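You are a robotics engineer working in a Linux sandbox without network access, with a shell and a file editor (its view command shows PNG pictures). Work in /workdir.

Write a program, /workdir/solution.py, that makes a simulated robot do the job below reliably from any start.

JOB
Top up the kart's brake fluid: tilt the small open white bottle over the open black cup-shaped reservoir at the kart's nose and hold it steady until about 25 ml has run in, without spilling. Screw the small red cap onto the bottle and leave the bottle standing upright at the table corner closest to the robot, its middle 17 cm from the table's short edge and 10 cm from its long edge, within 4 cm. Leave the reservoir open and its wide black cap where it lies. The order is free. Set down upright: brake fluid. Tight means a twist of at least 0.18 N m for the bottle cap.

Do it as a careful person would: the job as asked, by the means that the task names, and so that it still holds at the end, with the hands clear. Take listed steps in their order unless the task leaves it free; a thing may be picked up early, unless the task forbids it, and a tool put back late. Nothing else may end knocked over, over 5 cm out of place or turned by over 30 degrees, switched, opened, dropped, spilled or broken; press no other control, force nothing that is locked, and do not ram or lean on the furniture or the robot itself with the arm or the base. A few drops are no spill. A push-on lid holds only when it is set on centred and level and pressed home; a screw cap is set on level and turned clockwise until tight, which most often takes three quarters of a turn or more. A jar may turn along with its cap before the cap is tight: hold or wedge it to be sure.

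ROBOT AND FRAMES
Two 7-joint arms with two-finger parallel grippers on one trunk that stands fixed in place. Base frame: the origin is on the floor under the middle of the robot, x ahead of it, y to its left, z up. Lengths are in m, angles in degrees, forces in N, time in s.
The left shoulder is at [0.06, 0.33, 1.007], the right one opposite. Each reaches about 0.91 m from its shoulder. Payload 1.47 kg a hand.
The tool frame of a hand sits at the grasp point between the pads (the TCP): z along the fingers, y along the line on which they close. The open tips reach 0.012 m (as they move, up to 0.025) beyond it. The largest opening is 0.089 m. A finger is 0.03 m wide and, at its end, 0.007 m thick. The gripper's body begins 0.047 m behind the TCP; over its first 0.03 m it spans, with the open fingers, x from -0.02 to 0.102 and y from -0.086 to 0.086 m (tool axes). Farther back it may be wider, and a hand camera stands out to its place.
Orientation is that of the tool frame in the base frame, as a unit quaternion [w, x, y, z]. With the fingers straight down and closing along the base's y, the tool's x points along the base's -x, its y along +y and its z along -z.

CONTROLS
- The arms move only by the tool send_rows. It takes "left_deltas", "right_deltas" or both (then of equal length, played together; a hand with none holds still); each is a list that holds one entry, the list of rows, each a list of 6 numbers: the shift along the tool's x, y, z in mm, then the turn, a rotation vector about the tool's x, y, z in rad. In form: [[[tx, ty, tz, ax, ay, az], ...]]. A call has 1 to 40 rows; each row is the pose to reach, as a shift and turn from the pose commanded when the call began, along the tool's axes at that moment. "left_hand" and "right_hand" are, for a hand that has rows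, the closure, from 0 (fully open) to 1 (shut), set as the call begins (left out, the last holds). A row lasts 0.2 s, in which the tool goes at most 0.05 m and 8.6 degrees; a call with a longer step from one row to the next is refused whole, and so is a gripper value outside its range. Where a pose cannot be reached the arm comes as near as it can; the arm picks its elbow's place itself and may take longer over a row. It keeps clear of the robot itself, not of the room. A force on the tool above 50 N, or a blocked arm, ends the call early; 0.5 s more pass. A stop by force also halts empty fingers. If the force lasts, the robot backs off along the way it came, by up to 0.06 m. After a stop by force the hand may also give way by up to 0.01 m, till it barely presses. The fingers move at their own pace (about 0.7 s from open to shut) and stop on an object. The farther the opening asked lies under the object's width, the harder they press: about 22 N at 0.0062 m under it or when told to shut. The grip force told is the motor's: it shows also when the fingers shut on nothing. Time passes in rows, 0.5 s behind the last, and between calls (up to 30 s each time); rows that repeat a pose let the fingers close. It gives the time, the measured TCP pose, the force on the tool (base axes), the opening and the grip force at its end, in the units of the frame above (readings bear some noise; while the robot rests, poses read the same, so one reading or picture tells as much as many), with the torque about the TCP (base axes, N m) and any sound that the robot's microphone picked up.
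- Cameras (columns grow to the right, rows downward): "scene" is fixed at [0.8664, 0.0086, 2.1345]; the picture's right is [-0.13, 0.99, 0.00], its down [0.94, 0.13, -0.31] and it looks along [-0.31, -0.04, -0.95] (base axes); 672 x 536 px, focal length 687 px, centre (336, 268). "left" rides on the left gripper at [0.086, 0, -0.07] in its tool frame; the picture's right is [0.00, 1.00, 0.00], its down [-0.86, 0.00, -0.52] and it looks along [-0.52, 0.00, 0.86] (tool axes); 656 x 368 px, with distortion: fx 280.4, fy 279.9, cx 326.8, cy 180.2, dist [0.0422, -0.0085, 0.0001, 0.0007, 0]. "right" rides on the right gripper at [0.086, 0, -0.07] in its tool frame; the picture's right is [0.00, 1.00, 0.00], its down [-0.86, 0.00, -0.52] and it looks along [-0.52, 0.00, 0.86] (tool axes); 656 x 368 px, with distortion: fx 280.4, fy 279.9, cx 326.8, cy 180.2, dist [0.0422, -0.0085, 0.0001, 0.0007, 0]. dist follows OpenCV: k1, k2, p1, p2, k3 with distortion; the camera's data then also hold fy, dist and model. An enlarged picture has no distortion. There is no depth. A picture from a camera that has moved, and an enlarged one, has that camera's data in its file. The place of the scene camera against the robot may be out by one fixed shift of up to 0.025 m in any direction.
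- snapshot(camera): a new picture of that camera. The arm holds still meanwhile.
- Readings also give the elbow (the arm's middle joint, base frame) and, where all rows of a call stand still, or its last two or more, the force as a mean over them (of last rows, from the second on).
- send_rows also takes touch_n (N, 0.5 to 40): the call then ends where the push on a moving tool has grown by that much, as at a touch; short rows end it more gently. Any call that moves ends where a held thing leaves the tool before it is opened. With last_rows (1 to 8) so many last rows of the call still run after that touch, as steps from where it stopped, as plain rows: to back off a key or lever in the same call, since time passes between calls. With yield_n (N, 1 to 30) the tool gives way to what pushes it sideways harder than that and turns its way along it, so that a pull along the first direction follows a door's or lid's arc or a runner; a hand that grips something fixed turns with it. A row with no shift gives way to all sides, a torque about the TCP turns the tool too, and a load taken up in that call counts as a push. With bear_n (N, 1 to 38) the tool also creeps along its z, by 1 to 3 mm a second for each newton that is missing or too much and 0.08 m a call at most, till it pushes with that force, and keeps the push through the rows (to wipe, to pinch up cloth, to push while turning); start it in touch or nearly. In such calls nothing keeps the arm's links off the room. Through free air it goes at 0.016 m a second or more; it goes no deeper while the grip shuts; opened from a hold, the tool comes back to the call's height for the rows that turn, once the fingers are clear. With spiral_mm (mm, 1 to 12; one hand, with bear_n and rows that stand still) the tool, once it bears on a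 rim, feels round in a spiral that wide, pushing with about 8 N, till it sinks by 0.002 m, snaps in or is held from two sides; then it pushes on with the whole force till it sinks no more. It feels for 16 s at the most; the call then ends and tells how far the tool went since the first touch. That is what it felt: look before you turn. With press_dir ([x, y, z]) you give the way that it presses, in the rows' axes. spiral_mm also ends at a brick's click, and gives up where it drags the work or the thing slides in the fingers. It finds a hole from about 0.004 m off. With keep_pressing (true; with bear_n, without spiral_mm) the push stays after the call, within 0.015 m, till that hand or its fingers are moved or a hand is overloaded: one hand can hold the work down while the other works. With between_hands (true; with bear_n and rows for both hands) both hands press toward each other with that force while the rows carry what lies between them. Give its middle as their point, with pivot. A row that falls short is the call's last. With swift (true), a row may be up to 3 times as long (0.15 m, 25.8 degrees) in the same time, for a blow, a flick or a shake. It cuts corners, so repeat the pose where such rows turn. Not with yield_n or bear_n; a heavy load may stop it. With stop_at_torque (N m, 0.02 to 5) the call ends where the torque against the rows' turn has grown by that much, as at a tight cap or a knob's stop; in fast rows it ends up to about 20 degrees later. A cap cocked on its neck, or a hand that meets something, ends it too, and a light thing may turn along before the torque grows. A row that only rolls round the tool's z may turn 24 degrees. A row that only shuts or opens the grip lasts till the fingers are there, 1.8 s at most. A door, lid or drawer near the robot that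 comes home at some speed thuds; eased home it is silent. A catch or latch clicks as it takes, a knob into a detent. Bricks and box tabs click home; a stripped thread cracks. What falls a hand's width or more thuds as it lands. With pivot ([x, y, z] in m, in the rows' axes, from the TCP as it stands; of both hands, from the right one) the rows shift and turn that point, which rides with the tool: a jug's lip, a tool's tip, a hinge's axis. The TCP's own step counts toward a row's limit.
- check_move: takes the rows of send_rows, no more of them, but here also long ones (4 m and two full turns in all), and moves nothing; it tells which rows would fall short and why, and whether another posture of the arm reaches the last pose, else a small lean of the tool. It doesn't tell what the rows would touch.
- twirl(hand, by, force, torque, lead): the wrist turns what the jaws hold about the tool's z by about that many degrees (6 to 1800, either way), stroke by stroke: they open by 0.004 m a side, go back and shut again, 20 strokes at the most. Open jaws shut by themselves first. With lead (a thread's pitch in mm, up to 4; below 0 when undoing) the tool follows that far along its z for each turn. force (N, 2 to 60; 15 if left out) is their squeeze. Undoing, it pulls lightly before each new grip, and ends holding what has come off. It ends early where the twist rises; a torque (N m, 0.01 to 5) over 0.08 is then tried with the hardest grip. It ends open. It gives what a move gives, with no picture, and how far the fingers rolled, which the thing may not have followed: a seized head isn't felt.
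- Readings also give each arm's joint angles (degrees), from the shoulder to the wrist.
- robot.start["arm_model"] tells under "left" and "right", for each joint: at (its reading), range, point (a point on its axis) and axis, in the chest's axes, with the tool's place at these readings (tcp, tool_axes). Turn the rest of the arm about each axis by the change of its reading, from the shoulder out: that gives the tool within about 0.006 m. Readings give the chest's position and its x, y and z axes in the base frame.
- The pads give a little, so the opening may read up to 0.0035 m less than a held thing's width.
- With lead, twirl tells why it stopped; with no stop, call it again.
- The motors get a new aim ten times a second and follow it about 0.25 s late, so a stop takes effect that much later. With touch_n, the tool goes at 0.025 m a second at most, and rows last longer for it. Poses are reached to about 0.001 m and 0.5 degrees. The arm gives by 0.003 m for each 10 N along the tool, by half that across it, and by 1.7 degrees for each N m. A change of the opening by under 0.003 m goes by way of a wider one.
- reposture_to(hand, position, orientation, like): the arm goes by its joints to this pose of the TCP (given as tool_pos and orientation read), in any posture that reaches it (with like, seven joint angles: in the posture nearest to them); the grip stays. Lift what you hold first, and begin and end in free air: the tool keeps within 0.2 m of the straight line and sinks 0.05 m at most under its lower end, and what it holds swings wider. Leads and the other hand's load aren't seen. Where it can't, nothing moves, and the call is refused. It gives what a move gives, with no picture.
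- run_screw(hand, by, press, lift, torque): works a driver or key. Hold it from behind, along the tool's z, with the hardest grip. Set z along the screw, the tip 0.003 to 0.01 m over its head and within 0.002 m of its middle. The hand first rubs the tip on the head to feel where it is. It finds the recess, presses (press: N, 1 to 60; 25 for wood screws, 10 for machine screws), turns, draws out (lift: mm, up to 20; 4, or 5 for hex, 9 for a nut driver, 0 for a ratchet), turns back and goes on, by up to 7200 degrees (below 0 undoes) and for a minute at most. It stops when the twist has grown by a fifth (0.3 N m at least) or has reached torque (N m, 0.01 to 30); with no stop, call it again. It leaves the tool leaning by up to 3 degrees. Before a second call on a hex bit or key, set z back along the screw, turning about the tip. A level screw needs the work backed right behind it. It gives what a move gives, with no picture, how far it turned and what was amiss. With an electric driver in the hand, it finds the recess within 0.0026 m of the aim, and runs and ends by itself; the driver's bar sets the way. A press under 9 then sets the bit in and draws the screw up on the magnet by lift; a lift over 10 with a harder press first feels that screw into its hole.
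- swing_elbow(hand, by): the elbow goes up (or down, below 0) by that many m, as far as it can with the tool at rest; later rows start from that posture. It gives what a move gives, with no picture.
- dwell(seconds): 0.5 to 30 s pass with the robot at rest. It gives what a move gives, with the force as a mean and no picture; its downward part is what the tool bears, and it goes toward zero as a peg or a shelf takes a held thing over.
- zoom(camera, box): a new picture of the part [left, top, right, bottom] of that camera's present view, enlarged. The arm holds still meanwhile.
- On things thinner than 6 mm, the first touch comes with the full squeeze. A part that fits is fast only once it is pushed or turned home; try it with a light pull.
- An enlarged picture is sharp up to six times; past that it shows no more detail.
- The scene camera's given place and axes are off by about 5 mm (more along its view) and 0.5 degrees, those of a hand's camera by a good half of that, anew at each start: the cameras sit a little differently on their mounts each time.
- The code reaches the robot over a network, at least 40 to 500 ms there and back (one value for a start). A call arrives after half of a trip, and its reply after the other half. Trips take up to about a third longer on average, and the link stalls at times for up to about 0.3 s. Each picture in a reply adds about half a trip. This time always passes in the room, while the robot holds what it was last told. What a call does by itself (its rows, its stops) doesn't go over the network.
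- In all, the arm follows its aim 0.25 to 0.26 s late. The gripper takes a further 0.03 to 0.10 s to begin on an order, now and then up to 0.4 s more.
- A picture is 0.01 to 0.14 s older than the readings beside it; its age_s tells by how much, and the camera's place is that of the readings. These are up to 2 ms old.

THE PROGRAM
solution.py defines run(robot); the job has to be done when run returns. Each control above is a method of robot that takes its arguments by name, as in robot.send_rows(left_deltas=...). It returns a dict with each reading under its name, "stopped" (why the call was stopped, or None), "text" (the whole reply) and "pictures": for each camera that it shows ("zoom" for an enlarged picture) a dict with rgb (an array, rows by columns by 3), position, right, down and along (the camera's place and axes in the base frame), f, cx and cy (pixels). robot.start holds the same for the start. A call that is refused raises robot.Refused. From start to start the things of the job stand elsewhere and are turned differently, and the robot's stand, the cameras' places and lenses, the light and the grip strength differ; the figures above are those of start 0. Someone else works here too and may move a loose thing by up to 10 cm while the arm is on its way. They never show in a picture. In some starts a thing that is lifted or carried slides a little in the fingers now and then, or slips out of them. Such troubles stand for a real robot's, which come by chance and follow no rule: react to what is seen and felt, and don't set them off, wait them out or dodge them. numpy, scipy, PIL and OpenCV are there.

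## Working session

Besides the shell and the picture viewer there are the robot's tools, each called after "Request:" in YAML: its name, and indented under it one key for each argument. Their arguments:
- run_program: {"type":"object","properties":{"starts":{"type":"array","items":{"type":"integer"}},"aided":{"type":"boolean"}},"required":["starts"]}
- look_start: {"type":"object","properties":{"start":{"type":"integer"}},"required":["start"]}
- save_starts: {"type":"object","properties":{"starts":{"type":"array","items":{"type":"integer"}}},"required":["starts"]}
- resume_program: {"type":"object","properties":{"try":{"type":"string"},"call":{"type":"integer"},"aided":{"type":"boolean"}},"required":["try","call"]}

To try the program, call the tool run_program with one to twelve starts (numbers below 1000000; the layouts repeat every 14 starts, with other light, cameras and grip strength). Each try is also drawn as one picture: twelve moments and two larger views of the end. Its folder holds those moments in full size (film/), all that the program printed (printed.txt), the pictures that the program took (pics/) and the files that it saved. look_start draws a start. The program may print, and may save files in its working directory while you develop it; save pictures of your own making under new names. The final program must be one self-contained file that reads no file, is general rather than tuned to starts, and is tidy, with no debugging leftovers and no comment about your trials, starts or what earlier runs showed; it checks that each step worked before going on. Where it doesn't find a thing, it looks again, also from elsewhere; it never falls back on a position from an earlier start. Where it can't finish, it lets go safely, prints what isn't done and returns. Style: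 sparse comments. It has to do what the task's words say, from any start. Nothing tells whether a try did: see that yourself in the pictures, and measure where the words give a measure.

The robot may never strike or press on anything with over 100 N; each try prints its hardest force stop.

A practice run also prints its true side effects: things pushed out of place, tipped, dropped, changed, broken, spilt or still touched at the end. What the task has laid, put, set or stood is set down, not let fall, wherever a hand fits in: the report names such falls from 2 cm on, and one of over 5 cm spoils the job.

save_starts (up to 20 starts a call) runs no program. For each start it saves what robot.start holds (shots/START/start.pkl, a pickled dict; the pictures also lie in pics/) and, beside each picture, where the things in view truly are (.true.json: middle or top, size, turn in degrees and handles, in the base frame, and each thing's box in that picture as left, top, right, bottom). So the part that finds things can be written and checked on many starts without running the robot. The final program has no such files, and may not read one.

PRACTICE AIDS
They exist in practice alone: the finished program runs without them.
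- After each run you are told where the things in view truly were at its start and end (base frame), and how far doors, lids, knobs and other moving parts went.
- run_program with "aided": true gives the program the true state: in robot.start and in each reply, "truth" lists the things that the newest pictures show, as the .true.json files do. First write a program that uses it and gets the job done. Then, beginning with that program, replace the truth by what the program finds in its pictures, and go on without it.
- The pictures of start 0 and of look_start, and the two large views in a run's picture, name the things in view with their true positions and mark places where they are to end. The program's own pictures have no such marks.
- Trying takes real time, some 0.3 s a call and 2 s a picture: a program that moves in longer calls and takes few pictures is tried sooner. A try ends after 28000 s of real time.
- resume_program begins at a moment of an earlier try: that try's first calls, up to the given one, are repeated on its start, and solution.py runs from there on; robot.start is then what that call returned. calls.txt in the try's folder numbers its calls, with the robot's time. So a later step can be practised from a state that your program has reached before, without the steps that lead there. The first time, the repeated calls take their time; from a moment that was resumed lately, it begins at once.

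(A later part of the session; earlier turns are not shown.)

```bash
cd /workdir && cat src/a_geom.py src/b_vision.py
```

```text
"""Tops up the kart's brake fluid, screws the cap on the bottle and stands it at the table corner.

The left hand holds the bottle from the side. The right hand watches the level in the
reservoir with its camera, then fetches the cap and screws it on.
"""
from collections import namedtuple
from contextlib import suppress

import cv2
import numpy as np
from scipy.ndimage import gaussian_filter1d, map_coordinates
from scipy.spatial.transform import Rotation, Slerp

UP = np.array([0.0, 0.0, 1.0])
TABLE_Z = 0.92

# Round things: (height, radius) pairs from foot to top, and the radius of the opening.
Shape = namedtuple("Shape", "profile bore")
BOTTLE = Shape(np.array([[0, 0.027], [0.003, 0.0298], [0.085, 0.0298], [0.1053, 0.014], [0.12, 0.014]]), 0.012)
CAP = Shape(np.array([[0, 0.0171], [0.018, 0.0171]]), 0)
RESERVOIR = Shape(np.array([[-0.035, 0.03], [0, 0.03]]), 0.027)
RIM_Z = TABLE_Z + 0.262
BOTTLE_HEIGHT, BOTTLE_WIDTH, CAP_WIDTH = 0.12, 0.059, 0.035


class Failed(Exception):
    pass


class Refused(Failed):
    pass


def norm(v):
    return float(np.linalg.norm(v))


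def unit(v):
    return np.asarray(v, float) / np.linalg.norm(v, axis=-1, keepdims=True)


def heading(yaw):
    return np.array([np.cos(np.radians(yaw)), np.sin(np.radians(yaw)), 0.0])


def bearing(v):
    return float(np.degrees(np.arctan2(v[1], v[0])))


def angle(a, b):
    return float(np.degrees(np.arccos(np.clip(unit(a) @ unit(b), -1, 1))))


def turn(axis, degrees):
    return Rotation.from_rotvec(unit(axis) * np.radians(degrees)).as_matrix()


def swing(a, b):
    """The shortest rotation that takes direction a to b."""
    return turn(np.cross(a, b), angle(a, b)) if 1e-3 < angle(a, b) else np.eye(3)


def at_height(p, z):
    return np.array([p[0], p[1], z])


def ring(radius, n=48):
    a = np.linspace(0, 2 * np.pi, n, endpoint=False)
    return radius * np.c_[np.cos(a), np.sin(a), np.zeros(n)]


def patch(centre, reach, step):
    """A level disc of points."""
    k = np.arange(-round(reach / step), round(reach / step) + 1) * step
    x, y = np.meshgrid(k, k)
    keep = np.hypot(x, y) <= reach
    return centre + np.c_[x[keep], y[keep], np.zeros(keep.sum())]


class View:
    """A picture with its camera."""

    def __init__(self, picture):
        self.rgb = np.asarray(picture["rgb"], np.float32)
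        self.eye = np.array(picture["position"], float)
        self.axes = np.array([picture[k] for k in ("right", "down", "along")], float)
        self.focal = np.array([picture["f"], picture.get("fy", picture["f"])], float)
        self.centre = np.array([picture["cx"], picture["cy"]], float) - 0.5
        self.dist = np.array(picture.get("dist", np.zeros(5)), float)
        self.log = np.log(cv2.GaussianBlur(self.rgb, (0, 0), 0.7) + 12)
        red, self.green, self.blue = cv2.split(self.log)
        self.yellow = self.green - self.blue
        self.white = self.blue - 2 * self.yellow
        self.red = red - self.green - np.abs(self.yellow)

    def project(self, points):
        d = (np.asarray(points) - self.eye) @ self.axes.T
        xy = d[..., :2] / np.maximum(d[..., 2:], 1e-3)
        r = np.minimum((xy ** 2).sum(-1, keepdims=True), 3)
        k1, k2, _, _, k3 = self.dist
        return self.centre + self.focal * xy * (1 + r * (k1 + r * (k2 + r * k3)))

    def on_plane(self, pixel, z):
        seen = (np.asarray(pixel, float) - self.centre) / self.focal
        xy = cv2.undistortPoints(seen.reshape(1, 1, 2), np.eye(3), self.dist).ravel()
        ray = np.r_[xy, 1] @ self.axes
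        return self.eye + ray * (z - self.eye[2]) / ray[2]

    def sees(self, points, margin=0):
        uv = self.project(points)
        return ((uv >= margin) & (uv <= np.array(self.rgb.shape[1::-1]) - 1 - margin)).all(-1)

    def scale(self, point):
        """Pixels a metre at that point."""
        return self.focal[0] / max((point - self.eye) @ self.axes[2], 0.02)

    def wood(self):
        """Yellowness and brightness of the table top, which fills much of the picture."""
        yellow = np.percentile(self.yellow[self.green > np.percentile(self.green, 35)], 90)
        return yellow, np.median(self.green[np.abs(self.yellow - yellow) < 0.06])


def sample(image, uv):
    return map_coordinates(np.asarray(image, np.float32), [uv[..., 1], uv[..., 0]], order=1, mode="nearest")


def outline(shape, foot, axis, eye, step=0.004):
    """The visible edges of a round thing: their points, directions and outward normals."""
    frame = swing(UP, axis)
    eye = (eye - foot) @ frame
    heights, radii = shape.profile.T
    out = ring(1, int(2 * np.pi * radii.mean() / step))
    around = np.cross(UP, out)
    parts, normals = [], [0 * out - UP]
    for h0, h1, r0, slope in zip(heights, heights[1:], radii, np.diff(radii) / np.diff(heights)):
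        normals.append(unit(out - slope * UP))
        grazing = (r0 + slope * (eye[2] - h0)) / max(norm(eye[:2]), 1e-6)
        for side in (-1, 1) if abs(grazing) < 1 else ():
            d = heading(bearing(eye) + side * np.degrees(np.arccos(grazing)))
            h = np.arange(h0 + step / 2, h1, step)[:, None]
            parts.append(np.broadcast_arrays(d * (r0 + slope * (h - h0)) + UP * h, UP + d * slope, d - slope * UP))
    normals.append(0 * out + UP)
    for (h, r), below, above in zip(shape.profile, normals, normals[1:]):
        edge = out * r + UP * h
        keep = ((eye - edge) * below).sum(1) * ((eye - edge) * above).sum(1) < 0
        parts.append((edge[keep], around[keep], (below + above)[keep]))
    if shape.bore and eye[2] > heights[-1]:
        parts.append((out * shape.bore + UP * heights[-1], around, -out))
    points, along, outward = (np.vstack(p) for p in zip(*parts))
    rays = points[:, None] + unit(eye - points)[:, None] * np.linspace(0.002, 0.12, 40)[:, None]
    solid = np.interp(rays[..., 2], heights, radii, left=0, right=0) - 0.0003
    free = (np.hypot(rays[..., 0], rays[..., 1]) > solid).all(1)
    return foot + points[free] @ frame.T, along[free] @ frame.T, outward[free] @ frame.T


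def picture_normals(view, points, along, outward):
    uv = view.project(points)
    normal = unit(view.project(points + 1e-4 * along) - uv + 1e-12)[:, ::-1] * [1, -1]
    return normal * np.sign(((view.project(points + 1e-4 * outward) - uv) * normal).sum(1))[:, None]


def edge_field(image, blur, floor=0.03):
    """Each pixel's edge normal as a doubled angle; its length nears 1 on a clean edge."""
    gx, gy = (cv2.Sobel(image, cv2.CV_32F, *d, scale=0.125) for d in ((1, 0), (0, 1)))
    xx, yy, xy = (np.atleast_3d(a).mean(-1) for a in (gx * gx, gy * gy, gx * gy))
    field = np.dstack([xx - yy, 2 * xy]) / (xx + yy + floor ** 2)[..., None]
    return cv2.copyMakeBorder(cv2.GaussianBlur(field, (0, 0), blur), 1, 1, 1, 1, cv2.BORDER_CONSTANT, value=0)


def search(view, shape, places, step, axis=UP):
    """How well the thing's outline matches the picture at each of the places, which lie step apart."""
    mid = places.mean(0)
    field = edge_field(view.log, max(0.7, 0.4 * step * view.scale(mid)))
    scores = np.zeros(len(places))
    tiles = np.unique(np.floor(places / (0.1 * norm(mid - view.eye))), axis=0, return_inverse=True)[1].ravel()
    for tile in range(tiles.max() + 1):
        group = places[tiles == tile]
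        points, along, outward = outline(shape, group.mean(0), axis, view.eye)
        if len(points):
            nx, ny = picture_normals(view, points, along, outward).T
            uv = np.rint(view.project(points + (group - group.mean(0))[:, None])) + 1
            u, v = np.moveaxis(np.clip(uv, 0, np.array(field.shape[1::-1]) - 1).astype(int), -1, 0)
            scores[tiles == tile] = (field[v, u] * np.c_[nx * nx - ny * ny, 2 * nx * ny]).sum(-1).mean(-1)
    return scores


def peaks(places, scores, count, apart):
    scores = scores.copy()
    for _ in range(count):
        best = int(np.argmax(scores))
        if np.isfinite(scores[best]):
            yield places[best]
        scores[np.linalg.norm(places - places[best], axis=1) < apart] = -np.inf


Fit = namedtuple("Fit", "foot axis quality")


def fit(view, image, shape, foot, axis=UP, slack=(0.02, 0.02, 0.005), lean=0.001, reach=0.004, signed=True, hidden=None):
    """Draws the outline onto the edges of a one-channel image in which the thing is bright (if signed).

    slack (m) and lean (rad) tell how far the place and the axis may be from the given ones.
    Edges on the hidden pixels are left out.
    """
    trust = 1 / np.r_[slack, lean, lean, lean]
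    moved = np.zeros(6)
    mid = shape.profile[:, 0].mean()
    centre, quality = foot + axis * mid, 0.0
    scale = view.scale(centre)
    grain = max(0.6, 0.00025 * scale)
    for span in np.geomspace(max(reach * scale, 4 * grain), 3 * grain, 6):
        points, along, outward = outline(shape, centre - axis * mid, axis, view.eye, 0.0015)
        seen = view.sees(points, 3)
        if hidden is not None:
            seen &= sample(cv2.dilate(hidden.astype(np.uint8), np.ones((int(span) + 3,) * 2)), view.project(points)) < 0.5
        if seen.sum() < 20:
            return Fit(foot, axis, 0.0)
        points, normal = points[seen], picture_normals(view, points, along, outward)[seen]
        uv = view.project(points)
        t = np.linspace(-span, span, 41)
        strips = sample(image, uv[:, None] + normal[:, None] * t[:, None])
        drop = -gaussian_filter1d(strips, max(grain / (t[1] - t[0]), 0.7), axis=1, order=1, mode="nearest")
        drop = (drop if signed else np.abs(drop)) * grain / (t[1] - t[0])
        best = np.argmax((drop * (1 - 0.5 * (t / span) ** 2))[:, 1:-1], axis=1) + 1
        a, b, c = (drop[np.arange(len(uv)), best + k] for k in (-1, 0, 1))
        miss = t[best] + (t[1] - t[0]) * np.clip((a - c) / np.minimum(2 * (a - 2 * b + c), -1e-9), -1, 1)
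        strength = np.clip(b / 0.04, 0, 1) ** 2
        motions = [np.eye(3)[k] for k in range(3)] + [np.cross(np.eye(3)[k], points - centre) for k in range(3)]
        jacobian = np.array([((view.project(points + 1e-5 * m) - uv) * normal).sum(1) / 1e-5 for m in motions]).T
        change = np.zeros(6)
        for width in np.geomspace(span, max(grain, span / 4), 6):
            w = strength / (1 + ((miss - jacobian @ change) / width) ** 2) ** 2 / (3 * grain) ** 2
            change = np.linalg.solve(jacobian.T * w @ jacobian + np.diag(trust ** 2),
                                     jacobian.T * w @ miss - trust ** 2 * moved)
        moved += change
        centre, axis = centre + change[:3], Rotation.from_rotvec(change[3:]).apply(axis)
        quality = float(np.mean(np.sqrt(strength) * (np.abs(miss - jacobian @ change) < 1.5 * grain)))
    return Fit(centre - axis * mid, axis, quality)


def best_fit(fits):
    """The first of the fits that is beyond doubt, else the best; None if all are poor."""
    best = None
    for found in fits:
        if found.quality > 0.8:
            return found
        if found.quality > (best.quality if best else 0.45):
            best = found
    return best


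class Table:
    """The table corner nearest the robot, and the directions of the two edges that meet there."""

    def __init__(self, corner, edges):
        self.corner, self.edges = corner, edges

    def places(self, z, step, margin=0.0, depth=0.65):
        k = np.arange(-margin, depth, step)
        return at_height(self.corner, z) + np.dstack(np.meshgrid(k, k)).reshape(-1, 2) @ self.edges

    def inset(self, points):
        return ((points - self.corner) @ self.edges.T).min(-1)


def find_table(view):
    cell = 0.004
    x, y = np.meshgrid(np.arange(0, 1.2, cell), np.arange(-0.8, 0.8, cell), indexing="ij")
    grid = np.dstack([x, y, np.full(x.shape, TABLE_Z)])
    yellow, green = view.wood()
    wood = (view.yellow > yellow - 0.14) & (view.green > green - 0.3) & (view.red < 0)
    wood = view.sees(grid) & (sample(wood, view.project(grid)) > 0.5)
    wood = cv2.morphologyEx(wood.astype(np.uint8), cv2.MORPH_OPEN, np.ones((3, 3)))
    if wood.sum() < 3000:
        return None
    border = max(cv2.findContours(wood, cv2.RETR_EXTERNAL, cv2.CHAIN_APPROX_NONE)[0], key=cv2.contourArea)
    border = grid[border[:, 0, 1], border[:, 0, 0]]
    nearest = border[np.argmin(np.hypot(border[:, 0], border[:, 1]))]
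    border = border[np.linalg.norm(border - nearest, axis=1) < 0.45]
    table, support = None, 600
    for yaw in np.arange(-110, 20, 0.5):
        edges = np.array([heading(yaw), heading(yaw + 90)])
        depth = border @ edges.T
        low = np.percentile(depth, 8, axis=0)
        count = (np.abs(depth - low) < cell).sum(0).prod()
        if count > support:
            table, support = Table(at_height(low @ edges, TABLE_Z), edges), count
    return table


def share(view, mask, places, skin):
    """For each place, the share of the skin's points that fall on the mask."""
    points = places[:, None] + skin
    return (sample(mask, view.project(points)) * view.sees(points)).mean(1)


def fit_bottle(view, foot, axis=UP, **options):
    return fit(view, view.white, BOTTLE, foot, axis, hidden=view.red > 0.2, **options)


def find_bottle(view, places, step):
    yellow, green = view.wood()
    pale = share(view, (view.yellow < yellow - 0.14) & (view.green > green - 0.7), places, ring(0.022, 12) + UP * 0.092)
    places, pale = places[pale > 0.4], pale[pale > 0.4]
    if not len(places):
        return None
    scores = search(view, BOTTLE, places, step) + 0.2 * pale
    if view.axes[2, 2] < -0.8:
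        scores += 0.3 * share(view, view.green < green - 0.8, places, ring(0.006, 6) + UP * BOTTLE_HEIGHT)
    return best_fit(fit_bottle(view, place) for place in peaks(places, scores, 5, 0.008))


def fit_cap(view, foot):
    guesses = (foot + UP * rise for rise in (0, -0.005, 0.005, -0.01))
    return best_fit(fit(view, view.red, CAP, guess, UP, (0.01,) * 3, 0.03, 0.007) for guess in guesses)


def find_cap(view, table, z=TABLE_Z):
    """The cap as a red spot of the right size over the table."""
    count, _, stats, centres = cv2.connectedComponentsWithStats((view.red > 0.2).astype(np.uint8))
    fits = []
    for k in range(1, count):
        foot = view.on_plane(centres[k], z + 0.009) - UP * 0.009
        size = np.sqrt(stats[k, cv2.CC_STAT_AREA]) / view.scale(foot)
        if 0.018 < size < 0.045 and table.inset(foot) > -0.03 and norm(foot[:2] - table.corner[:2]) < 0.7:
            fits.append(fit(view, view.red, CAP, foot, reach=0.006))
    return best_fit(fits)


def find_reservoir(view, places, step):
    """The places that look most like the black cup, the best first."""
    bright = np.percentile(view.green, 75)
    black = share(view, view.green < bright - 1.0, places, np.vstack([ring(0.025, 12), ring(0.02, 12)]))
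    places, black = places[black > 0.15], black[black > 0.15]
    if not len(places):
        return []
    return list(peaks(places, search(view, RESERVOIR, places, step) + 0.2 * black, 3, 0.03))


def liquid_depth(view, rim, near=None):
    """How far under the rim the liquid meets the far wall, and how strong that edge is."""
    depths = np.arange(0.004, 0.05, 0.0001) if near is None else near + np.arange(-0.007, 0.002, 0.0001)
    away = bearing(rim - view.eye)
    arc = np.array([heading(away + a) for a in np.linspace(-50, 50, 61)]) * RESERVOIR.bore
    wall = sample(view.green, view.project(rim + arc - UP * depths[:, None, None]))
    edge = np.abs(np.median(gaussian_filter1d(wall, 4, axis=0, order=1, mode="nearest"), axis=1)) * 10
    return depths[np.argmax(edge)], edge.max()
```

```bash
cd /workdir && cat src/c_arm.py
```

```text
def side_grip(yaw, pitch=5):
    """Fingers nearly level and pointing along yaw, the camera on top."""
    z = heading(yaw) * np.cos(np.radians(pitch)) - UP * np.sin(np.radians(pitch))
    y = heading(yaw - 90)
    return np.array([np.cross(y, z), y, z]).T


def top_grip(yaw, lean=0):
    """Fingers down, the camera looking towards yaw; with lean, the fingers point that way too."""
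    return side_grip(yaw + 180, 90 + lean)


class Chain:
    """The arm's joints, as robot.start gives them."""

    def __init__(self, model, chest):
        self.zero, self.limits = np.array(model["at"]), np.array(model["range"])
        self.points, self.axes = np.array(model["point"]) + chest, unit(model["axis"])
        self.tcp, self.tool = np.array(model["tcp"]) + chest, np.array(model["tool_axes"]).T

    def pose(self, joints):
        R, shift, points, axes = np.eye(3), np.zeros(3), [], []
        turns = Rotation.from_rotvec(self.axes * np.radians(joints - self.zero)[:, None]).as_matrix()
        for point, axis, r in zip(self.points, self.axes, turns):
            points.append(R @ point + shift)
            axes.append(R @ axis)
            shift, R = shift + R @ (point - r @ point), R @ r
        return R @ self.tcp + shift, R @ self.tool, np.array(points), np.array(axes)

    def solve(self, p, R, joints):
        joints = np.array(joints, float)
        for _ in range(100):
            tcp, tool, points, axes = self.pose(joints)
            error = np.r_[p - tcp, 0.3 * Rotation.from_matrix(R @ tool.T).as_rotvec()]
            if norm(error) < 3e-4:
                return joints
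            jacobian = np.vstack([np.cross(axes, tcp - points).T, 0.3 * axes.T])
            change = jacobian.T @ np.linalg.solve(jacobian @ jacobian.T + 1e-4 * np.eye(6), error)
            joints = np.clip(joints + np.degrees(change / max(1, np.abs(change).max() / 0.3)), *self.limits.T)
        return None


def rotation_between(a, b):
    return float(np.degrees(Rotation.from_matrix(a.T @ b).magnitude()))


def glide(poses, step, spin):
    """Poses at most step (m) and spin (degrees) apart along the given ones, easing in and out."""
    lengths = [max(norm(b[0] - a[0]) / step, rotation_between(a[1], b[1]) / spin, 1e-6) for a, b in zip(poses, poses[1:])]
    marks = np.r_[0, np.cumsum(lengths)]
    speeds = np.array([1 / 3])
    while speeds.sum() < marks[-1]:
        k = np.arange(1, len(speeds) + 2)
        speeds = np.minimum(1, np.minimum(k, k[::-1]) / 3)
    at = np.minimum(np.cumsum(speeds) / speeds.sum() * marks[-1], marks[-1])
    places = np.array([np.interp(at, marks, c) for c in np.transpose([p for p, _ in poses])]).T
    return list(zip(places, Slerp(marks, Rotation.from_matrix([R for _, R in poses]))(at).as_matrix()))


class Link:
    """The robot and its newest readings."""

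    def __init__(self, robot):
        self.robot, self.readings = robot, dict(robot.start)

    def call(self, name, **arguments):
        try:
            reply = getattr(self.robot, name)(**arguments)
        except self.robot.Refused as why:
            raise Refused(f"{name} was refused: {why}") from why
        self.readings.update(reply)
        return reply

    def look(self, camera):
        return View(self.call("snapshot", camera=camera)["pictures"][camera])

    def zoom(self, camera, box):
        return View(self.call("zoom", camera=camera, box=box)["pictures"]["zoom"])


class Arm:
    def __init__(self, link, side):
        self.link, self.side = link, side
        self.chain = Chain(link.readings["arm_model"][side], link.readings["chest position"])
        self.shoulder = self.chain.points[0]

    def read(self, name):
        return np.array(self.link.readings[f"{self.side}_{name}"], float)

    @property
    def place(self):
        return self.read("tool_pos")

    @property
    def axes(self):
        return Rotation.from_quat(np.roll(self.read("orientation"), -1)).as_matrix()

    @property
    def wrist(self):
        return self.read("joint angles")[6]

    def holds(self, width):
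        return self.read("grip_force") > 5 and abs(self.read("opening") - width) < 0.007

    def send(self, rows, closure=None, **options):
        """True if the call ended at what it was told to feel for."""
        if closure is not None:
            options[f"{self.side}_hand"] = closure
        options[f"{self.side}_deltas"] = [np.asarray(rows, float).tolist()]
        stopped = self.link.call("send_rows", **options)["stopped"]
        if stopped and not {"touch_n", "stop_at_torque", "spiral_mm"} & set(options):
            raise Failed(f"the {self.side} arm was stopped: {stopped}")
        return bool(stopped)

    def move(self, *poses, step=0.045, spin=7, short=0.01, **options):
        """Goes through the poses; fails if it ends more than short from the last."""
        path = glide([(self.place, self.axes), *poses], step, spin)
        for part in np.array_split(np.arange(len(path)), -(-len(path) // 36)):
            p0, R0 = self.place, self.axes
            rows = [np.r_[(path[k][0] - p0) @ R0 * 1000, Rotation.from_matrix(R0.T @ path[k][1]).as_rotvec()] for k in part]
            if self.send(rows, **options):
                return True
            p, R = path[part[-1]]
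            if norm(self.place - p) > short or rotation_between(self.axes, R) > 400 * short:
                raise Failed(f"the {self.side} arm does not reach {p.round(2)}")
        return False

    def creep(self, *poses, **options):
        """Goes through the poses slowly, and fails at the first touch."""
        if self.move(*poses, touch_n=8.0, **options):
            raise Failed(f"something is in the way of the {self.side} hand")

    def shift(self, by, **options):
        return self.move((self.place + by, self.axes), **options)

    def roll(self, degrees, spin=23, shift=(0, 0, 0), **options):
        parts = np.linspace(0, 1, int(abs(degrees) / spin) + 2)[1:]
        return self.send(np.outer(parts, np.r_[1000 * (shift @ self.axes), 0, 0, np.radians(degrees)]), **options)

    def grip(self, closure):
        self.send(np.zeros((1, 6)), closure)

    def reposture(self, joints):
        place, axes = self.chain.pose(joints)[:2]
        orientation = np.roll(Rotation.from_matrix(axes).as_quat(), 1)
        stopped = self.link.call("reposture_to", hand=self.side, position=place.tolist(),
                                 orientation=orientation.tolist(), like=joints.tolist())["stopped"]
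        if stopped:
            raise Failed(f"the {self.side} arm was stopped: {stopped}")

    def take_posture(self, p, R, like):
        """Goes to the pose in the posture nearest to like, by steps that keep the way short."""
        end = self.chain.solve(p, R, like)
        for stride in (80, 55, 120, 400) if end is not None else ():
            start = self.read("joint angles")
            for joints in np.linspace(start, end, int(np.abs(end - start).max() / stride) + 2)[1:]:
                with suppress(Refused):
                    self.reposture(joints)
            if norm(self.place - p) < 0.02 and np.abs(self.read("joint angles") - end).max() < 60:
                return
        raise Failed(f"the {self.side} arm does not get into the posture it needs")
```

```bash
cd /workdir && cat src/d_job.py
```

```text
DOSE = 25.0  # ml
AFTER_RUN = 3.0  # ml that are still on their way when the bottle tilts back
ML_PER_METRE = np.pi * RESERVOIR.bore ** 2 * 1e6  # of level in the reservoir
EMPTY_BOTTLE = 30.0  # g
DENSITY = 1.05  # g/ml
GOAL_FROM_SHORT_EDGE, GOAL_FROM_LONG_EDGE = 0.17, 0.10
TIGHT, TWIST = 0.18, 0.3  # N m: what counts as tight, and what to aim for
BOTTLE_GRIP = 0.056  # TCP over the bottle's foot
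CAP_GRIP = 0.028  # TCP over the cap's foot
CAP_SINK = 0.012  # how far the cap drops over the neck before the thread takes it
CAP_CLEAR = 0.35  # closure that clears the cap
THREAD_PITCH = 0.004

# Poses in free air, some with joint angles that suit the work that follows.
LEFT_READY = (np.array([0.44, 0.04, 1.2]), side_grip(0), [14, -21, 27, 125, -100, 33, 115])
LEFT_ASIDE = (np.array([0.44, 0.3, 1.26]), side_grip(22))
RIGHT_LEVEL = (np.array([0.42, -0.36, 1.32]), side_grip(50, 21), [-40, -30, 10, 110, 65, 80, -70])
RIGHT_DOWN = (np.array([0.42, -0.3, 1.2]), top_grip(-30), [10, -12, 3, 100, 0, 95, -140])
LOOKOUTS = {"left": [(np.array([0.44, 0.04, 1.32]), side_grip(-5, 48)), (LEFT_READY[0], side_grip(-20, 28))],
            "right": [(RIGHT_DOWN[0], top_grip(-15)), (np.array([0.45, -0.1, 1.15]), top_grip(-10))]}

CAMERA_AT = np.array([0.086, 0, -0.07])
CAMERA_DIP = 31.2  # degrees towards the fingers

# The gripper, as boxes in the tool's frame: fingers, links, body, camera.
GRIPPER = [((-0.016, 0.016), (-0.046, 0.046), (-0.03, 0.025)), ((-0.016, 0.016), (-0.062, 0.062), (-0.045, -0.02)),
           ((-0.016, 0.016), (-0.08, 0.08), (-0.08, -0.04)), ((-0.04, 0.04), (-0.052, 0.052), (-0.15, -0.047)),
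           ((0.066, 0.118), (-0.023, 0.023), (-0.102, -0.057))]


def box_points(box, step=0.005):
    return np.stack(np.meshgrid(*(np.linspace(a, b, int((b - a) / step) + 2) for a, b in box)), -1).reshape(-1, 3)


def spill_tilt(ml):
    """The tilt at which the bottle, filled with that much, begins to run."""
    x, y, z = box_points(((-0.03, 0.03), (-0.03, 0.03), (0.002, BOTTLE_HEIGHT)), 0.002).T
    inside = np.hypot(x, y) < np.interp(z, *BOTTLE.profile.T) - 0.002
    cell = np.prod([np.diff(np.unique(c))[0] for c in (x, y, z)]) * 1e6
    tilts = np.arange(100, 29, -5)
    kept = [(inside & ((z - BOTTLE_HEIGHT) * np.cos(a) < (x - BOTTLE.bore) * np.sin(a))).sum() * cell
            for a in np.radians(tilts)]
    return float(np.interp(ml, kept, tilts))


class Pour:
    """Hand poses that keep the bottle's lip over the reservoir, as low as clears it."""

    def __init__(self, rim, yaw, foot, axis):
        self.rim, self.yaw, self.axis = at_height(rim, max(rim[2], RIM_Z)), yaw, axis
        level = side_grip(yaw)
        self.upright = swing(level @ axis, UP) @ level
        self.lip = foot + axis * BOTTLE_HEIGHT + heading(yaw - 90) @ self.upright * BOTTLE.bore
        skin = [ring(np.interp(h, *BOTTLE.profile.T), 24) + UP * h for h in np.linspace(0, BOTTLE_HEIGHT, 41)]
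        self.solid = np.vstack([foot + np.vstack(skin) @ self.upright, *map(box_points, GRIPPER)]) - self.lip
        self.aim = -0.007 * heading(yaw) - 0.006 * heading(yaw - 90)
        if self.height(80) > 0.045:
            raise Failed("the bottle has slid too far in the fingers to pour from")

    def axes(self, tilt):
        return turn(heading(self.yaw), tilt) @ self.upright

    def height(self, tilt):
        x, y, z = (self.aim + self.solid @ self.axes(tilt).T).T
        return 0.01 - (z + 6 * np.maximum(np.hypot(x, y) - 0.036, 0)).min()

    def pose(self, tilt):
        R = self.axes(tilt)
        return self.rim + self.aim + UP * self.height(tilt) - R @ self.lip, R

    def path(self, start, end):
        return [self.pose(a) for a in np.linspace(start, end, int(abs(end - start) / 3) + 2)[1:]]

    def tilt(self, R):
        return angle(R @ self.axis, UP)


class Job:
    def __init__(self, robot):
        self.link = Link(robot)
        self.left, self.right = Arm(self.link, "left"), Arm(self.link, "right")
        self.table = self.rim = self.bottle = None
        self.lengthwise = self.crosswise = None
        self.scene_error = np.zeros(3)
        self.left_error = np.zeros(3)  # of the left camera's place, in its tool's frame
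        self.held = None  # the bottle's foot and axis in the left tool's frame
        self.first_depth = None
        self.poured = 0.0
        self.held_cap = None  # the cap's foot and axis in the right tool's frame
        self.cap_error = None  # how far from the right hand's reckoning the left camera sees the cap
        self.cap_on = False

    def on_table(self, from_short_edge, from_long_edge):
        return self.table.corner + from_short_edge * self.lengthwise + from_long_edge * self.crosswise

    @property
    def goal(self):
        return self.on_table(GOAL_FROM_SHORT_EDGE, GOAL_FROM_LONG_EDGE)

    # Looking

    def look(self, camera):
        view = self.link.look(camera)
        if camera == "scene":
            view.eye = view.eye - self.scene_error
        elif camera == "left":
            view.eye = view.eye - self.left.axes @ self.left_error
        return view

    def seek(self, thing, arm, find):
        """Looks over the table with the scene camera, then with the hand's from two places."""
        found = find(self.look("scene"))
        for pose in LOOKOUTS[arm.side]:
            if not found:
                arm.move(pose)
                found = find(self.look(arm.side))
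        if not found:
            raise Failed(f"the {thing} is not in view")
        return found

    def survey(self):
        def find(view):
            table = find_table(view)
            cups = table and find_reservoir(view, table.places(RIM_Z, 0.003, 0.06), 0.003)
            return cups and (table, cups[0])

        self.right.take_posture(*RIGHT_LEVEL)
        self.left.take_posture(*LEFT_READY)
        self.left.move(LEFT_ASIDE)
        self.table, self.rim = self.seek("table with the reservoir", self.left, find)
        # The kart lies lengthwise, so the short edge is the one by its nose.
        self.lengthwise, self.crosswise = sorted(self.table.edges, key=lambda edge: edge @ (self.rim - self.table.corner))

    def seek_bottle(self):
        places = self.table.places(TABLE_Z, 0.003, 0.02)
        return at_height(self.seek("bottle", self.left, lambda view: find_bottle(view, places, 0.003)).foot, TABLE_Z)

    def see_bottle(self, near, reach, step):
        """The standing bottle in the left camera, whose height may be off."""
        places = np.vstack([patch(near + UP * rise, reach, step) for rise in (-0.006, 0, 0.006)])
        return find_bottle(self.look("left"), places, step)

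    def check_bottle(self, view=None):
        """Measures how the bottle sits in the left hand; returns the middle of its mouth."""
        view = view or self.look("left")
        if not self.left.holds(BOTTLE_WIDTH):
            raise Failed("the bottle is not in the hand")
        p, R = self.left.place, self.left.axes
        foot, axis = self.held

        def guesses():
            yield p + R @ foot, R @ axis
            slides = box_points(((-0.035, 0.015), (0, 0), (-0.015, 0.015)), 0.002) @ R.T
            for pitch in (0, -8, 8, -16, 16):
                Q = R @ turn([0, 1, 0], pitch)
                places = p + Q @ foot + slides
                yield places[np.argmax(search(view, BOTTLE, places, 0.002, Q @ axis))], Q @ axis

        found = best_fit(fit_bottle(view, *guess, slack=(0.01,) * 3, lean=0.1) for guess in guesses())
        if not found:
            raise Failed("the bottle cannot be made out in the hand")
        self.held = (found.foot - p) @ R, found.axis @ R
        return found.foot + found.axis * BOTTLE_HEIGHT

    # The bottle

    def approach_yaw(self, foot):
        return bearing(foot - self.left.shoulder) + 24

    def grasp_bottle(self, height):
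        """Closes the left hand round the standing bottle, looking again at each stage of the way."""
        stages = [(0.13, 0.17, 0.05), (0.09, height, 0.015), (0.0, height, 0.004)]
        self.bottle, stage = self.seek_bottle(), 0
        self.left.take_posture(*LEFT_READY)
        for _ in range(12):
            back, up, tolerance = stages[stage]
            yaw = self.approach_yaw(self.bottle)
            self.left.move((at_height(self.bottle - back * heading(yaw), TABLE_Z + up), side_grip(yaw)),
                           step=0.045 if back else 0.025, closure=0.0)
            found = self.see_bottle(self.bottle, *((0.13, 0.003) if back else (0.03, 0.002)))
            if not found:
                raise Failed("the bottle is not where it was seen")
            if stage:
                self.left_error += (found.foot[2] - TABLE_Z) * UP @ self.left.axes
            moved, self.bottle = norm((found.foot - self.bottle)[:2]), at_height(found.foot, TABLE_Z)
            if moved < tolerance and not back:
                break
            if moved < tolerance:
                stage += 1
            elif stage and moved > 0.015:
                self.back_off()
                stage = 0
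        else:
            raise Failed("the bottle does not stay where it was seen")
        self.left.grip(1.0)
        self.held = (self.bottle - self.left.place) @ self.left.axes, UP @ self.left.axes
        self.check_bottle()
        # The fingers centre the bottle, so what looks off centre is the camera's error.
        foot, axis = self.held
        aside = (foot + axis * height) * [0, 1, 0]
        self.left_error += aside
        self.held = foot - aside, axis

    def back_off(self):
        """Draws the open left hand back from the bottle, and up."""
        p, R = self.left.place, self.left.axes
        ahead = heading(bearing(R[:, 2]))
        p = p - ahead * np.clip(0.12 - (self.bottle - p) @ ahead, 0.02, 0.12)
        self.left.move((p, R), (at_height(p, max(p[2], TABLE_Z + 0.18)), R))

    def lift_bottle(self):
        """Draws the bottle from under the kart towards the open corner, and lifts it straight up."""
        p, R = self.left.place, self.left.axes
        out = self.goal - self.bottle
        out *= 0.08 / max(norm(out), 0.08)
        self.left.move((p + UP * 0.008, R), (p + out + UP * 0.025, R), step=0.02)
        self.check_bottle()
        if -self.held[0][0] > BOTTLE_GRIP + 0.008:
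            raise Failed("the bottle has slid down in the fingers")
        self.left.move((at_height(p + out, LEFT_READY[0][2]), R), LEFT_READY[:2])

    def stand_bottle(self, place):
        """Sets the held bottle down upright and lets go."""
        level = side_grip(self.approach_yaw(place))
        for clearance in (0.06, 0.006):
            self.check_bottle()
            foot, axis = self.held
            R = swing(level @ axis, UP) @ level
            self.left.move((place + UP * clearance - R @ foot, R))
        self.set_down()

    def set_down(self):
        if not self.left.shift(-UP * 0.035, step=0.004, touch_n=3.0):
            raise Failed("the table was not felt under the bottle")
        self.release_bottle()

    def release_bottle(self):
        self.left.grip(0.0)
        self.bottle = at_height(self.left.place, TABLE_Z)
        self.back_off()

    # Pouring

    def watch_reservoir(self):
        """Brings the right camera over the reservoir, measures the rim and returns the box to zoom to."""
        for aside, dip in ((20, 52), (10, 60), (30, 46)):
            yaw = bearing(self.rim - self.right.shoulder) + aside
            R = side_grip(yaw, dip - CAMERA_DIP)
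            self.right.move((self.rim - 0.3 * side_grip(yaw, dip)[:, 2] - R @ CAMERA_AT, R))
            view = self.look("right")
            for place in find_reservoir(view, patch(self.rim, 0.06, 0.002), 0.002):
                box = [int(c) for c in np.tile(view.project(place - UP * 0.008), 2) + [-60, -38, 60, 38]]
                close = self.link.zoom("right", box)
                rim = fit(close, close.green, RESERVOIR, place, slack=(0.01,) * 3, signed=False)
                depth, edge = liquid_depth(close, rim.foot)
                if rim.quality > 0.55 and edge > 0.15:
                    error = at_height(self.rim - rim.foot, 0)
                    self.scene_error = self.scene_error + error
                    self.table.corner, self.rim = self.table.corner - error, rim.foot
                    self.first_depth = self.first_depth or depth
                    self.poured = (self.first_depth - depth) * ML_PER_METRE
                    return box
        raise Failed("the fluid in the reservoir cannot be made out")

    def gauge(self, box):
        """Reads from the level in the reservoir how much has run in; returns the time."""
        depth, edge = liquid_depth(self.link.zoom("right", box), self.rim, self.first_depth - self.poured / ML_PER_METRE)
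        if edge < 0.1:
            raise Failed("the level in the reservoir is lost from view")
        self.poured = (self.first_depth - depth) * ML_PER_METRE
        return self.link.readings["t"]

    def follow_slide(self, pour):
        """Plans the pour anew if the bottle has slid in the fingers."""
        self.check_bottle()
        fresh = Pour(self.rim, pour.yaw, *self.held)
        return fresh if norm(fresh.lip - pour.lip) > 0.004 else pour

    def pour(self, box, yaw):
        weight = -self.link.call("dwell", seconds=5)["left_mean force"][2]
        tilt = spill_tilt((weight / 9.81e-3 - EMPTY_BOTTLE) / DENSITY + 25)
        self.check_bottle()
        pour = Pour(self.rim, yaw, *self.held)
        then = self.gauge(box)
        try:
            self.left.move(*pour.path(15, tilt), step=0.02, spin=5)
            for _ in range(60):
                pour = self.follow_slide(pour)
                before, now = self.poured, self.gauge(box)
                flow, then = max(self.poured - before, 0) / (now - then), now
                if self.poured + 1.5 * flow + AFTER_RUN > DOSE:
                    break
                tilt += np.clip((DOSE - self.poured - 3.5 * flow) / 14, 0, 1.2)
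                if tilt > 110:
                    raise Failed("the bottle runs dry")
                self.left.move(pour.pose(tilt), spin=2)
        finally:
            tilt = pour.tilt(self.left.axes)
            if tilt > 25:
                self.left.move(*pour.path(tilt, tilt - 10), spin=7)
                self.link.call("dwell", seconds=1)
                self.left.move(*pour.path(tilt - 10, 15), step=0.02, spin=5)

    def top_up(self):
        if self.poured > DOSE - 4:
            return
        self.right.take_posture(*RIGHT_LEVEL)
        self.grasp_bottle(BOTTLE_GRIP)
        self.lift_bottle()
        yaw = bearing(self.rim - self.left.shoulder) + 27
        before = (self.rim - 0.13 * heading(yaw) + UP * 0.1, side_grip(yaw))
        beside = (self.rim + 0.1 * heading(yaw + 100) + UP * 0.1, side_grip(yaw))
        self.left.move(before, beside)
        try:
            box = self.watch_reservoir()
            for _ in range(2):
                if self.poured < DOSE - 4:
                    self.pour(box, yaw)
                    self.left.move(beside)
                    self.gauge(box)
        finally:
            self.left.move(beside)
            self.right.move(RIGHT_LEVEL[:2])
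            self.left.move(before, LEFT_READY[:2])
        if self.poured < DOSE - 4:
            raise Failed(f"only {self.poured:.0f} ml have run in")
        self.stand_bottle(self.goal)

    # The cap

    def cap_grip(self, foot):
        """The right hand's axes for taking the cap there, clear of the bottle and the kart."""
        away = foot - self.right.shoulder
        lean = np.degrees(max(norm(away[:2]) - 0.615, 0) / 0.3)
        hand = np.vstack([box_points(box, 0.02) for box in GRIPPER[1:]])

        def clearance(R):
            points = foot + UP * CAP_GRIP + hand @ R.T
            low = points[points[:, 2] < TABLE_Z + BOTTLE_HEIGHT + 0.02]
            return min(np.hypot(*(low - self.bottle)[:, :2].T).min() - 0.03,
                       ((self.rim - points) @ self.crosswise).min() - 0.09, 0.025)

        grips = [top_grip(bearing(away) - by, lean * np.cos(np.radians(by))) for by in range(25, 180, 20)]
        return max(grips, key=clearance), lean

    def pick_cap(self):
        """Takes the cap from above, looking again at each stage of the way; returns the hand's lean."""
        stages = [(0.08, 0.17, 0.03), (0.02, 0.085, 0.01), (0.0, 0.05, 0.004)]
        foot, stage = at_height(self.seek("cap", self.right, lambda view: find_cap(view, self.table)).foot, TABLE_Z), 0
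        for _ in range(12):
            back, up, tolerance = stages[stage]
            if stage == 0:
                R, lean = self.cap_grip(foot)
                home = heading(bearing(self.right.shoulder - foot))
                above = (foot + back * home + UP * up, R)
            go = self.right.creep if stage else self.right.move
            go((foot + back * home + UP * up, R), closure=CAP_CLEAR)
            found = find_cap(self.look("right"), self.table)
            if not found:
                raise Failed("the cap is not where it was seen")
            moved, foot = norm((found.foot - foot)[:2]), at_height(found.foot, TABLE_Z)
            if moved < tolerance and not back:
                break
            if moved < tolerance:
                stage += 1
            elif stage and moved > 0.015:
                self.right.move(above)
                stage = 0
        else:
            raise Failed("the cap does not stay where it was seen")
        self.right.creep((foot + UP * 0.009 - R[:, 2] * (CAP_GRIP - 0.009), R))
        self.right.grip(1.0)
        if not self.right.holds(CAP_WIDTH):
            raise Failed("the cap is not in the hand")
        self.held_cap = (foot - self.right.place) @ R * [1, 0, 1], UP @ R
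        self.right.move((foot + UP * 0.05, R), (foot + 0.02 * home + UP * 0.085, R), above)
        return lean

    def cap_pose(self, place, R):
        """The pose, with axes near R, that holds the cap level with its foot at that place."""
        foot, axis = self.held_cap
        R = swing(R @ axis, UP) @ R
        return place - R @ foot, R

    def lay_cap_down(self):
        """Sets the held cap on a free spot of the table, well within reach."""
        self.left.move(LEFT_ASIDE)
        spot = self.on_table(0.06, 0.23)
        R = self.cap_grip(spot)[0]
        self.right.move(self.cap_pose(spot + UP * 0.14, R), self.cap_pose(spot + UP * 0.02, R))
        self.right.shift(-UP * 0.03, step=0.004, touch_n=3.0)
        self.right.grip(CAP_CLEAR)
        self.right.shift(UP * 0.12)

    def fetch_cap(self):
        self.left.move(LEFT_READY[:2], LEFT_ASIDE)
        self.right.take_posture(*RIGHT_DOWN)
        if self.right.holds(CAP_WIDTH):
            self.lay_cap_down()
            self.right.move(RIGHT_DOWN[:2])
        if self.pick_cap() > 7:
            self.lay_cap_down()
            self.right.move(RIGHT_DOWN[:2])
            self.pick_cap()
        self.right.move(RIGHT_DOWN[:2])

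    def see_cap(self, view, foot):
        found = fit_cap(view, foot)
        if not found:
            raise Failed("the cap cannot be made out over the bottle")
        return found

    def show_cap(self, place, R):
        """Holds the cap at that height in the left camera's view; returns where its foot is seen."""
        for _ in range(4):
            self.right.move(self.cap_pose(place, R))
            cap = fit_cap(self.look("left"), place)
            # A cap that has slid up in the fingers is above the picture.
            rise = (cap.foot - place)[2] if cap else 0.005
            if abs(rise) < 0.003:
                return cap.foot
            foot, axis = self.held_cap
            self.held_cap = foot + axis * rise, axis
        raise Failed("the cap does not come into view over the bottle")

    def seat_cap(self):
        """Lowers the held cap over the neck of the held bottle."""
        neck = self.check_bottle()
        yaw, hover = bearing(self.left.axes[:, 2]), neck + UP * 0.011
        # Seen at two opposite rolls, the cap tells its place in the fingers from the camera's own error.
        seen = []
        for via, roll in (((hover + UP * 0.04, top_grip(yaw)), 0), ((hover, top_grip(yaw - 90)), 180)):
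            self.right.move(self.cap_pose(*via))
            cap = self.show_cap(hover, top_grip(yaw - roll))
            seen.append(cap - self.right.place)
        self.cap_error = at_height(np.mean(seen, axis=0), 0)
        aim = neck + UP * 0.003
        for _ in range(3):
            for _ in range(3):
                self.right.shift(aim - cap)
                cap = self.see_cap(self.look("left"), aim).foot
                if norm((aim - cap)[:2]) < 0.001:
                    break
            start = self.right.place
            seated = start[2] - (cap - neck)[2] - 0.6 * CAP_SINK
            self.right.shift(-UP * 0.022, step=0.004, touch_n=4.0)
            if self.right.place[2] > seated:
                self.right.send(np.zeros((1, 6)), bear_n=8, spiral_mm=4)
            if self.right.place[2] < seated and self.right.holds(CAP_WIDTH):
                self.cap_on = True
                return
            self.right.move((start, self.right.axes))
        raise Failed("the cap does not go over the neck")

    def regrip_cap(self):
        """Takes the cap on the bottle anew, centred and with the wrist turned far back."""
        foot, axis = self.held
        neck = self.left.place + self.left.axes @ (foot + axis * BOTTLE_HEIGHT)
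        self.right.grip(CAP_CLEAR)
        over, R = neck + UP * 0.05, swing(self.right.axes[:, 2], -UP) @ self.right.axes
        self.right.move((at_height(self.right.place, max(self.right.place[2], over[2])), self.right.axes), (over, R))
        self.right.roll(-160 - self.right.wrist)
        cap = self.see_cap(self.look("left"), neck - UP * CAP_SINK).foot - self.cap_error
        R = swing(self.right.axes[:, 2], -UP) @ self.right.axes
        self.right.move((cap + UP * (CAP_GRIP + 0.02), R))
        self.right.move((cap + UP * CAP_GRIP, R))
        self.right.grip(1.0)
        if not self.right.holds(CAP_WIDTH):
            raise Failed("the cap is not between the fingers")

    def screw(self, degrees, spin, **options):
        """Turns the cap along its thread, giving way to any side force."""
        give = at_height(self.right.read("force"), 0) * 3e-4
        return self.right.roll(degrees, spin, give - UP * THREAD_PITCH * degrees / 360, **options)

    def tighten(self):
        for _ in range(4):
            self.regrip_cap()
            self.right.shift(-UP * 0.001)
            while self.right.wrist < 130:
                if self.screw(min(50, 140 - self.right.wrist), 8, stop_at_torque=0.14):
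                    twists = [0]
                    while len(twists) < 12 and self.right.wrist < 168 and twists[-1] < TWIST:
                        self.screw(3, 2)
                        twists.append(self.right.read("wrist_torque")[2])
                    if twists[-1] > TWIST or min(twists[-3:]) > TIGHT + 0.04:
                        return
        raise Failed("the cap does not get tight")

    def check_cap(self):
        view = self.look("left")
        neck = self.check_bottle(view)
        cap = self.see_cap(view, neck - UP * 0.015)
        if (neck - cap.foot)[2] < CAP_SINK or angle(cap.axis, self.left.axes @ self.held[1]) > 7:
            raise Failed("the cap is not home on the neck")

    def close_bottle(self):
        if not self.cap_on:
            self.fetch_cap()
        self.grasp_bottle(0.052)
        if not self.cap_on:
            self.seat_cap()
        self.tighten()
        self.clear_right()
        self.check_cap()
        self.release_bottle()

    # The whole

    def put_away(self):
        """Makes sure that the bottle stands at the corner."""
        for _ in range(3):
            found = self.see_bottle(self.goal, 0.04, 0.003)
            if found and norm((found.foot - self.goal)[:2]) < 0.015:
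                return
            self.grasp_bottle(BOTTLE_GRIP)
            self.lift_bottle()
            self.stand_bottle(self.goal)
        raise Failed("the bottle does not stay at the corner")

    def clear_right(self):
        if self.cap_on or not self.right.holds(CAP_WIDTH):
            self.right.grip(CAP_CLEAR)
        if self.right.axes[2, 2] > -0.8:
            self.right.move(RIGHT_LEVEL[:2])
            return
        self.right.shift(UP * 0.035)
        p = self.right.place
        self.right.move((at_height(p + 0.2 * (RIGHT_DOWN[0] - p), max(p[2], TABLE_Z + 0.19)), self.right.axes))
        self.right.take_posture(*RIGHT_DOWN)

    def clear_left(self):
        if not self.left.holds(BOTTLE_WIDTH):
            if self.bottle is not None and self.left.place[2] < TABLE_Z + 0.16:
                self.left.grip(0.0)
                self.back_off()
        elif self.left.place[2] < TABLE_Z + 0.095:
            self.set_down()
        else:
            self.left.move((at_height(self.left.place, max(self.left.place[2], TABLE_Z + 0.19)), self.left.axes))
            self.stand_bottle(self.goal)
        self.left.move(LEFT_READY[:2], LEFT_ASIDE)

    def attempt(self, step, tries):
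        """After each failure, sets the bottle down and brings both hands into free air."""
        for _ in range(tries):
            try:
                step()
                return True
            except (Failed, ValueError) as why:
                print(f"{step.__name__}: {why}")
            for clear in (self.clear_right, self.clear_left):
                try:
                    clear()
                except (Failed, ValueError) as why:
                    print(f"{clear.__name__}: {why}")
        return False


def run(robot):
    job = Job(robot)
    steps = [(job.survey, "finding the table and the reservoir"), (job.top_up, "topping up the reservoir"),
             (job.close_bottle, "screwing the cap on"), (job.put_away, "standing the bottle at the corner")]
    while steps and job.attempt(steps[0][0], 8):
        steps.pop(0)
    if steps and job.right.holds(CAP_WIDTH):
        job.attempt(job.lay_cap_down, 1)
    print("Not done: " + ", ".join(name for _, name in steps) if steps else f"Done: {job.poured:.0f} ml have run in.")
```

```bash
cd /workdir && cat dev/trace.py && echo ------- && cat dev/drop.py && echo ------ && cat dev/summ.py && cat dev/log.sh && ls runs | tail -20
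```

```text
# ---- development only ----
import time as _time, traceback as _tb
np.set_printoptions(precision=4, suppress=True, linewidth=220)
_call = Link.call
import builtins as _b
def _log(*a):
    with open("trace.txt", "a") as f: _b.print(*a, file=f)
def print(*a):
    _b.print(*a); _log(*a)
_N = [0]
def _traced(self, name, **a):
    r = _call(self, name, **a); _N[0] += 1; L = self.readings
    who = [f.name for f in _tb.extract_stack()[:-1] if f.name in vars(Job) and f.name != "look"][-1:]
    side = a.get("hand") or ("left" if "left_deltas" in a else "right" if "right_deltas" in a else None)
    s = f"{_N[0]} t{L['t']} {''.join(who)} {name[:4]} {a.get('camera', '')}"
    if side:
        s += f"{side[0].upper()} {L[side+'_tool_pos']} q{[round(x) for x in L[side+'_joint angles']]} F{L[side+'_force']} T{L[side+'_wrist_torque']} op{L[side+'_opening']}/{L[side+'_grip_force']}"
    odd = [l for l in r['text'].split('\n') if l and not l.startswith(('left_', 'right_', 't:', 'chest', 'stopped', 'truth', 'every row')) and 'joints allow' not in l and 'times;' not in l and l != 'taken']
    if r.get("stopped"): s += f" STOP[{r['stopped'][:110]}]"
    if odd: s += f" TEXT{odd}"
    if "truth" in r and (name == "snapshot" or who == ["screw"]):
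        s += " TRUE " + "; ".join(f"{t['name'][-6:]} {t['centre']} y{t['yaw']} t{t['tilt']}" for t in r["truth"] if t["name"] in ("brake fluid bottle", "bottle cap"))
    _log(s)
    return r
Link.call = _traced
def _short(r):
    if isinstance(r, Fit): return f"foot {r.foot} axis {r.axis[:2]} q{r.quality:.2f}"
    if isinstance(r, Table): return f"corner {r.corner} yaw {bearing(r.edges[0]):.1f}"
    if isinstance(r, tuple) and np.ndim(r[0]) == 0: return " ".join(f"{x:.4f}" for x in r)
    return r
def _show(owner, name, more=None):
    f = vars(owner)[name] if isinstance(owner, type) else owner[name]
    def g(*a, **k):
        t = _time.process_time(); r = f(*a, **k)
        _log("    ", name, "->", _short(r), more(*a) if more else "", f"({_time.process_time()-t:.1f}s)")
        return r
    g.__name__ = name
    setattr(owner, name, g) if isinstance(owner, type) else owner.__setitem__(name, g)
_best = best_fit
_Q = [0]
def best_fit(fits):
    r = _best(fits); _Q[0] = r.quality if r else 0
    return r
for _n in ("find_table", "find_bottle", "find_cap", "fit_cap", "find_reservoir", "spill_tilt"): _show(globals(), _n)
_depth = liquid_depth
_E = [0]
def liquid_depth(*a):
    r = _depth(*a); _E[0] = r[1]
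    return r
_show(Job, "check_bottle", lambda j, *a: f"held {j.held[0]} {j.held[1]} q{_Q[0]:.2f}")
_show(Job, "seat_cap", lambda j: f"cap_error {j.cap_error} left_error {j.left_error}")
_show(Job, "watch_reservoir", lambda j: f"rim {j.rim} err {j.scene_error} goal {j.goal} depth {j.first_depth:.4f} edge {_E[0]:.2f}")
_show(Job, "gauge", lambda j, *a: f"POURED {j.poured:.1f} tilt {angle(j.left.axes @ j.held[1], UP):.1f} edge {_E[0]:.2f}")
-------

def run(robot):
    job = Job(robot)
    job.attempt(job.survey, 3)
    job.bottle = job.seek_bottle()
    job.right.take_posture(*RIGHT_DOWN)
    for h, side in ((0.08, 0.0), (0.14, 0.03), (0.2, 0.03), (0.2, 0.06)):
        try:
            job.pick_cap()
        except Failed as why:
            print("pick", why); break
        R = job.right.axes
        p = job.on_table(0.1, 0.26) + UP * h
        job.right.move((at_height(p, 1.12), R), (p, R))
        try:
            job.right.shift(side * job.lengthwise + UP * 0.03, closure=0.5, step=0.03)
        except Failed as why:
            print(why)
        job.right.move(RIGHT_DOWN[:2])
        r = job.link.call("snapshot", camera="scene")
        job.look("right")
        print(h, side, [(t["centre"], t["tilt"]) for k in ("truth",) for t in job.link.readings[k] if t["name"] == "bottle cap"], p)
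------
import sys,re,glob,os,json,numpy as np
for d in sorted(sum((glob.glob('/workdir/runs/'+a+'*') for a in sys.argv[1:]),[]),key=lambda d:(d.split('/')[-1][:3],int(re.search(r'start(\d+)',d)[1]))):
    f=(glob.glob(d+'/**/trace.txt',recursive=True) or [d+'/printed.txt'])[0]
    L=open(f).read().split('\n')
    msgs=[l[:90] for l in L if l and not re.match(r'\d+ t|     ',l)]
    held=[np.array(re.search(r'held \[(.*?)\]',l)[1].split(),float) for l in L if 'check_bottle ->' in l]
    ax=[np.array(re.search(r'held \[.*?\] \[(.*?)\]',l)[1].split(),float) for l in L if 'check_bottle ->' in l]
    q=[float(re.search(r'q(\d\.\d+)',l)[1]) for l in L if 'check_bottle ->' in l]
    fb=[re.search(r'q(\d\.\d+)',l) for l in L if 'find_bottle ->' in l]; fc=[re.search(r'q(\d\.\d+)',l) for l in L if 'find_cap ->' in l or 'see_cap ->' in l or 'fit_cap ->' in l]
    mq=lambda v:min([float(m[1]) if m else 0 for m in v] or [9])
    n=lambda w:sum(1 for l in L if re.match(r'\d+ t\S+ '+w,l))
    tw=[float(re.search(r'T\[.*?, .*?, (.*?)\]',l)[1]) for l in L if re.match(r'\d+ t\S+ screw',l)]
    fm=max([np.linalg.norm(json.loads(m[1])) for l in L for m in [re.search(r' F(\[.*?\])',l)] if m] or [0])
    sp=sum('first touch' in l for l in L)
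    H=np.array(held) if held else np.zeros((1,3)); A=np.array(ax) if ax else np.zeros((1,3))
    print(os.path.basename(d),f"heldx {H[:,0].min()*1e3:.0f}..{H[:,0].max()*1e3:.0f} z {H[:,2].min()*1e3:.0f}..{H[:,2].max()*1e3:.0f} pitch {np.degrees(A[:,2].min()):.0f}..{np.degrees(A[:,2].max()):.0f} q {min(q or [9])} {mq(fb)} {mq(fc)} looks B{n('see_bottle')} K{n('pick_cap snap')} spiral {sp} tw {tw[-1] if tw else 0}/{max(tw or [0])} F{fm:.0f}",'|'.join(msgs))
#!/bin/bash
# compact log: folder, from call, to call
awk -v a=${2:-0} -v b=${3:-9999} '/^[0-9]+ t/{n=$1} n>=a && n<=b' $(ls runs/$1/trace.txt runs/$1/*/trace.txt runs/$1/printed.txt 2>/dev/null | sort -r | head -1) | sed -e 's/brake fluid //g; s/ \+/ /g; s/, /,/g; s/\[ /[/g; s/ \]/]/g; s/ ([0-9.]*s)//; s/stopped in row \([0-9]*\) ([a-z]* hand): /r\1 /' | cut -c1-${W:-210}
023_start2004
023_start2005
023_start2006
023_start2007
023_start2008
023_start2009
023_start2010
023_start2011
024_start2001
024_start2003
024_start2008
024_start2012
024_start2013
024_start2014
024_start2015
024_start2016
024_start2017
024_start2018
024_start2019
024_start2020
```

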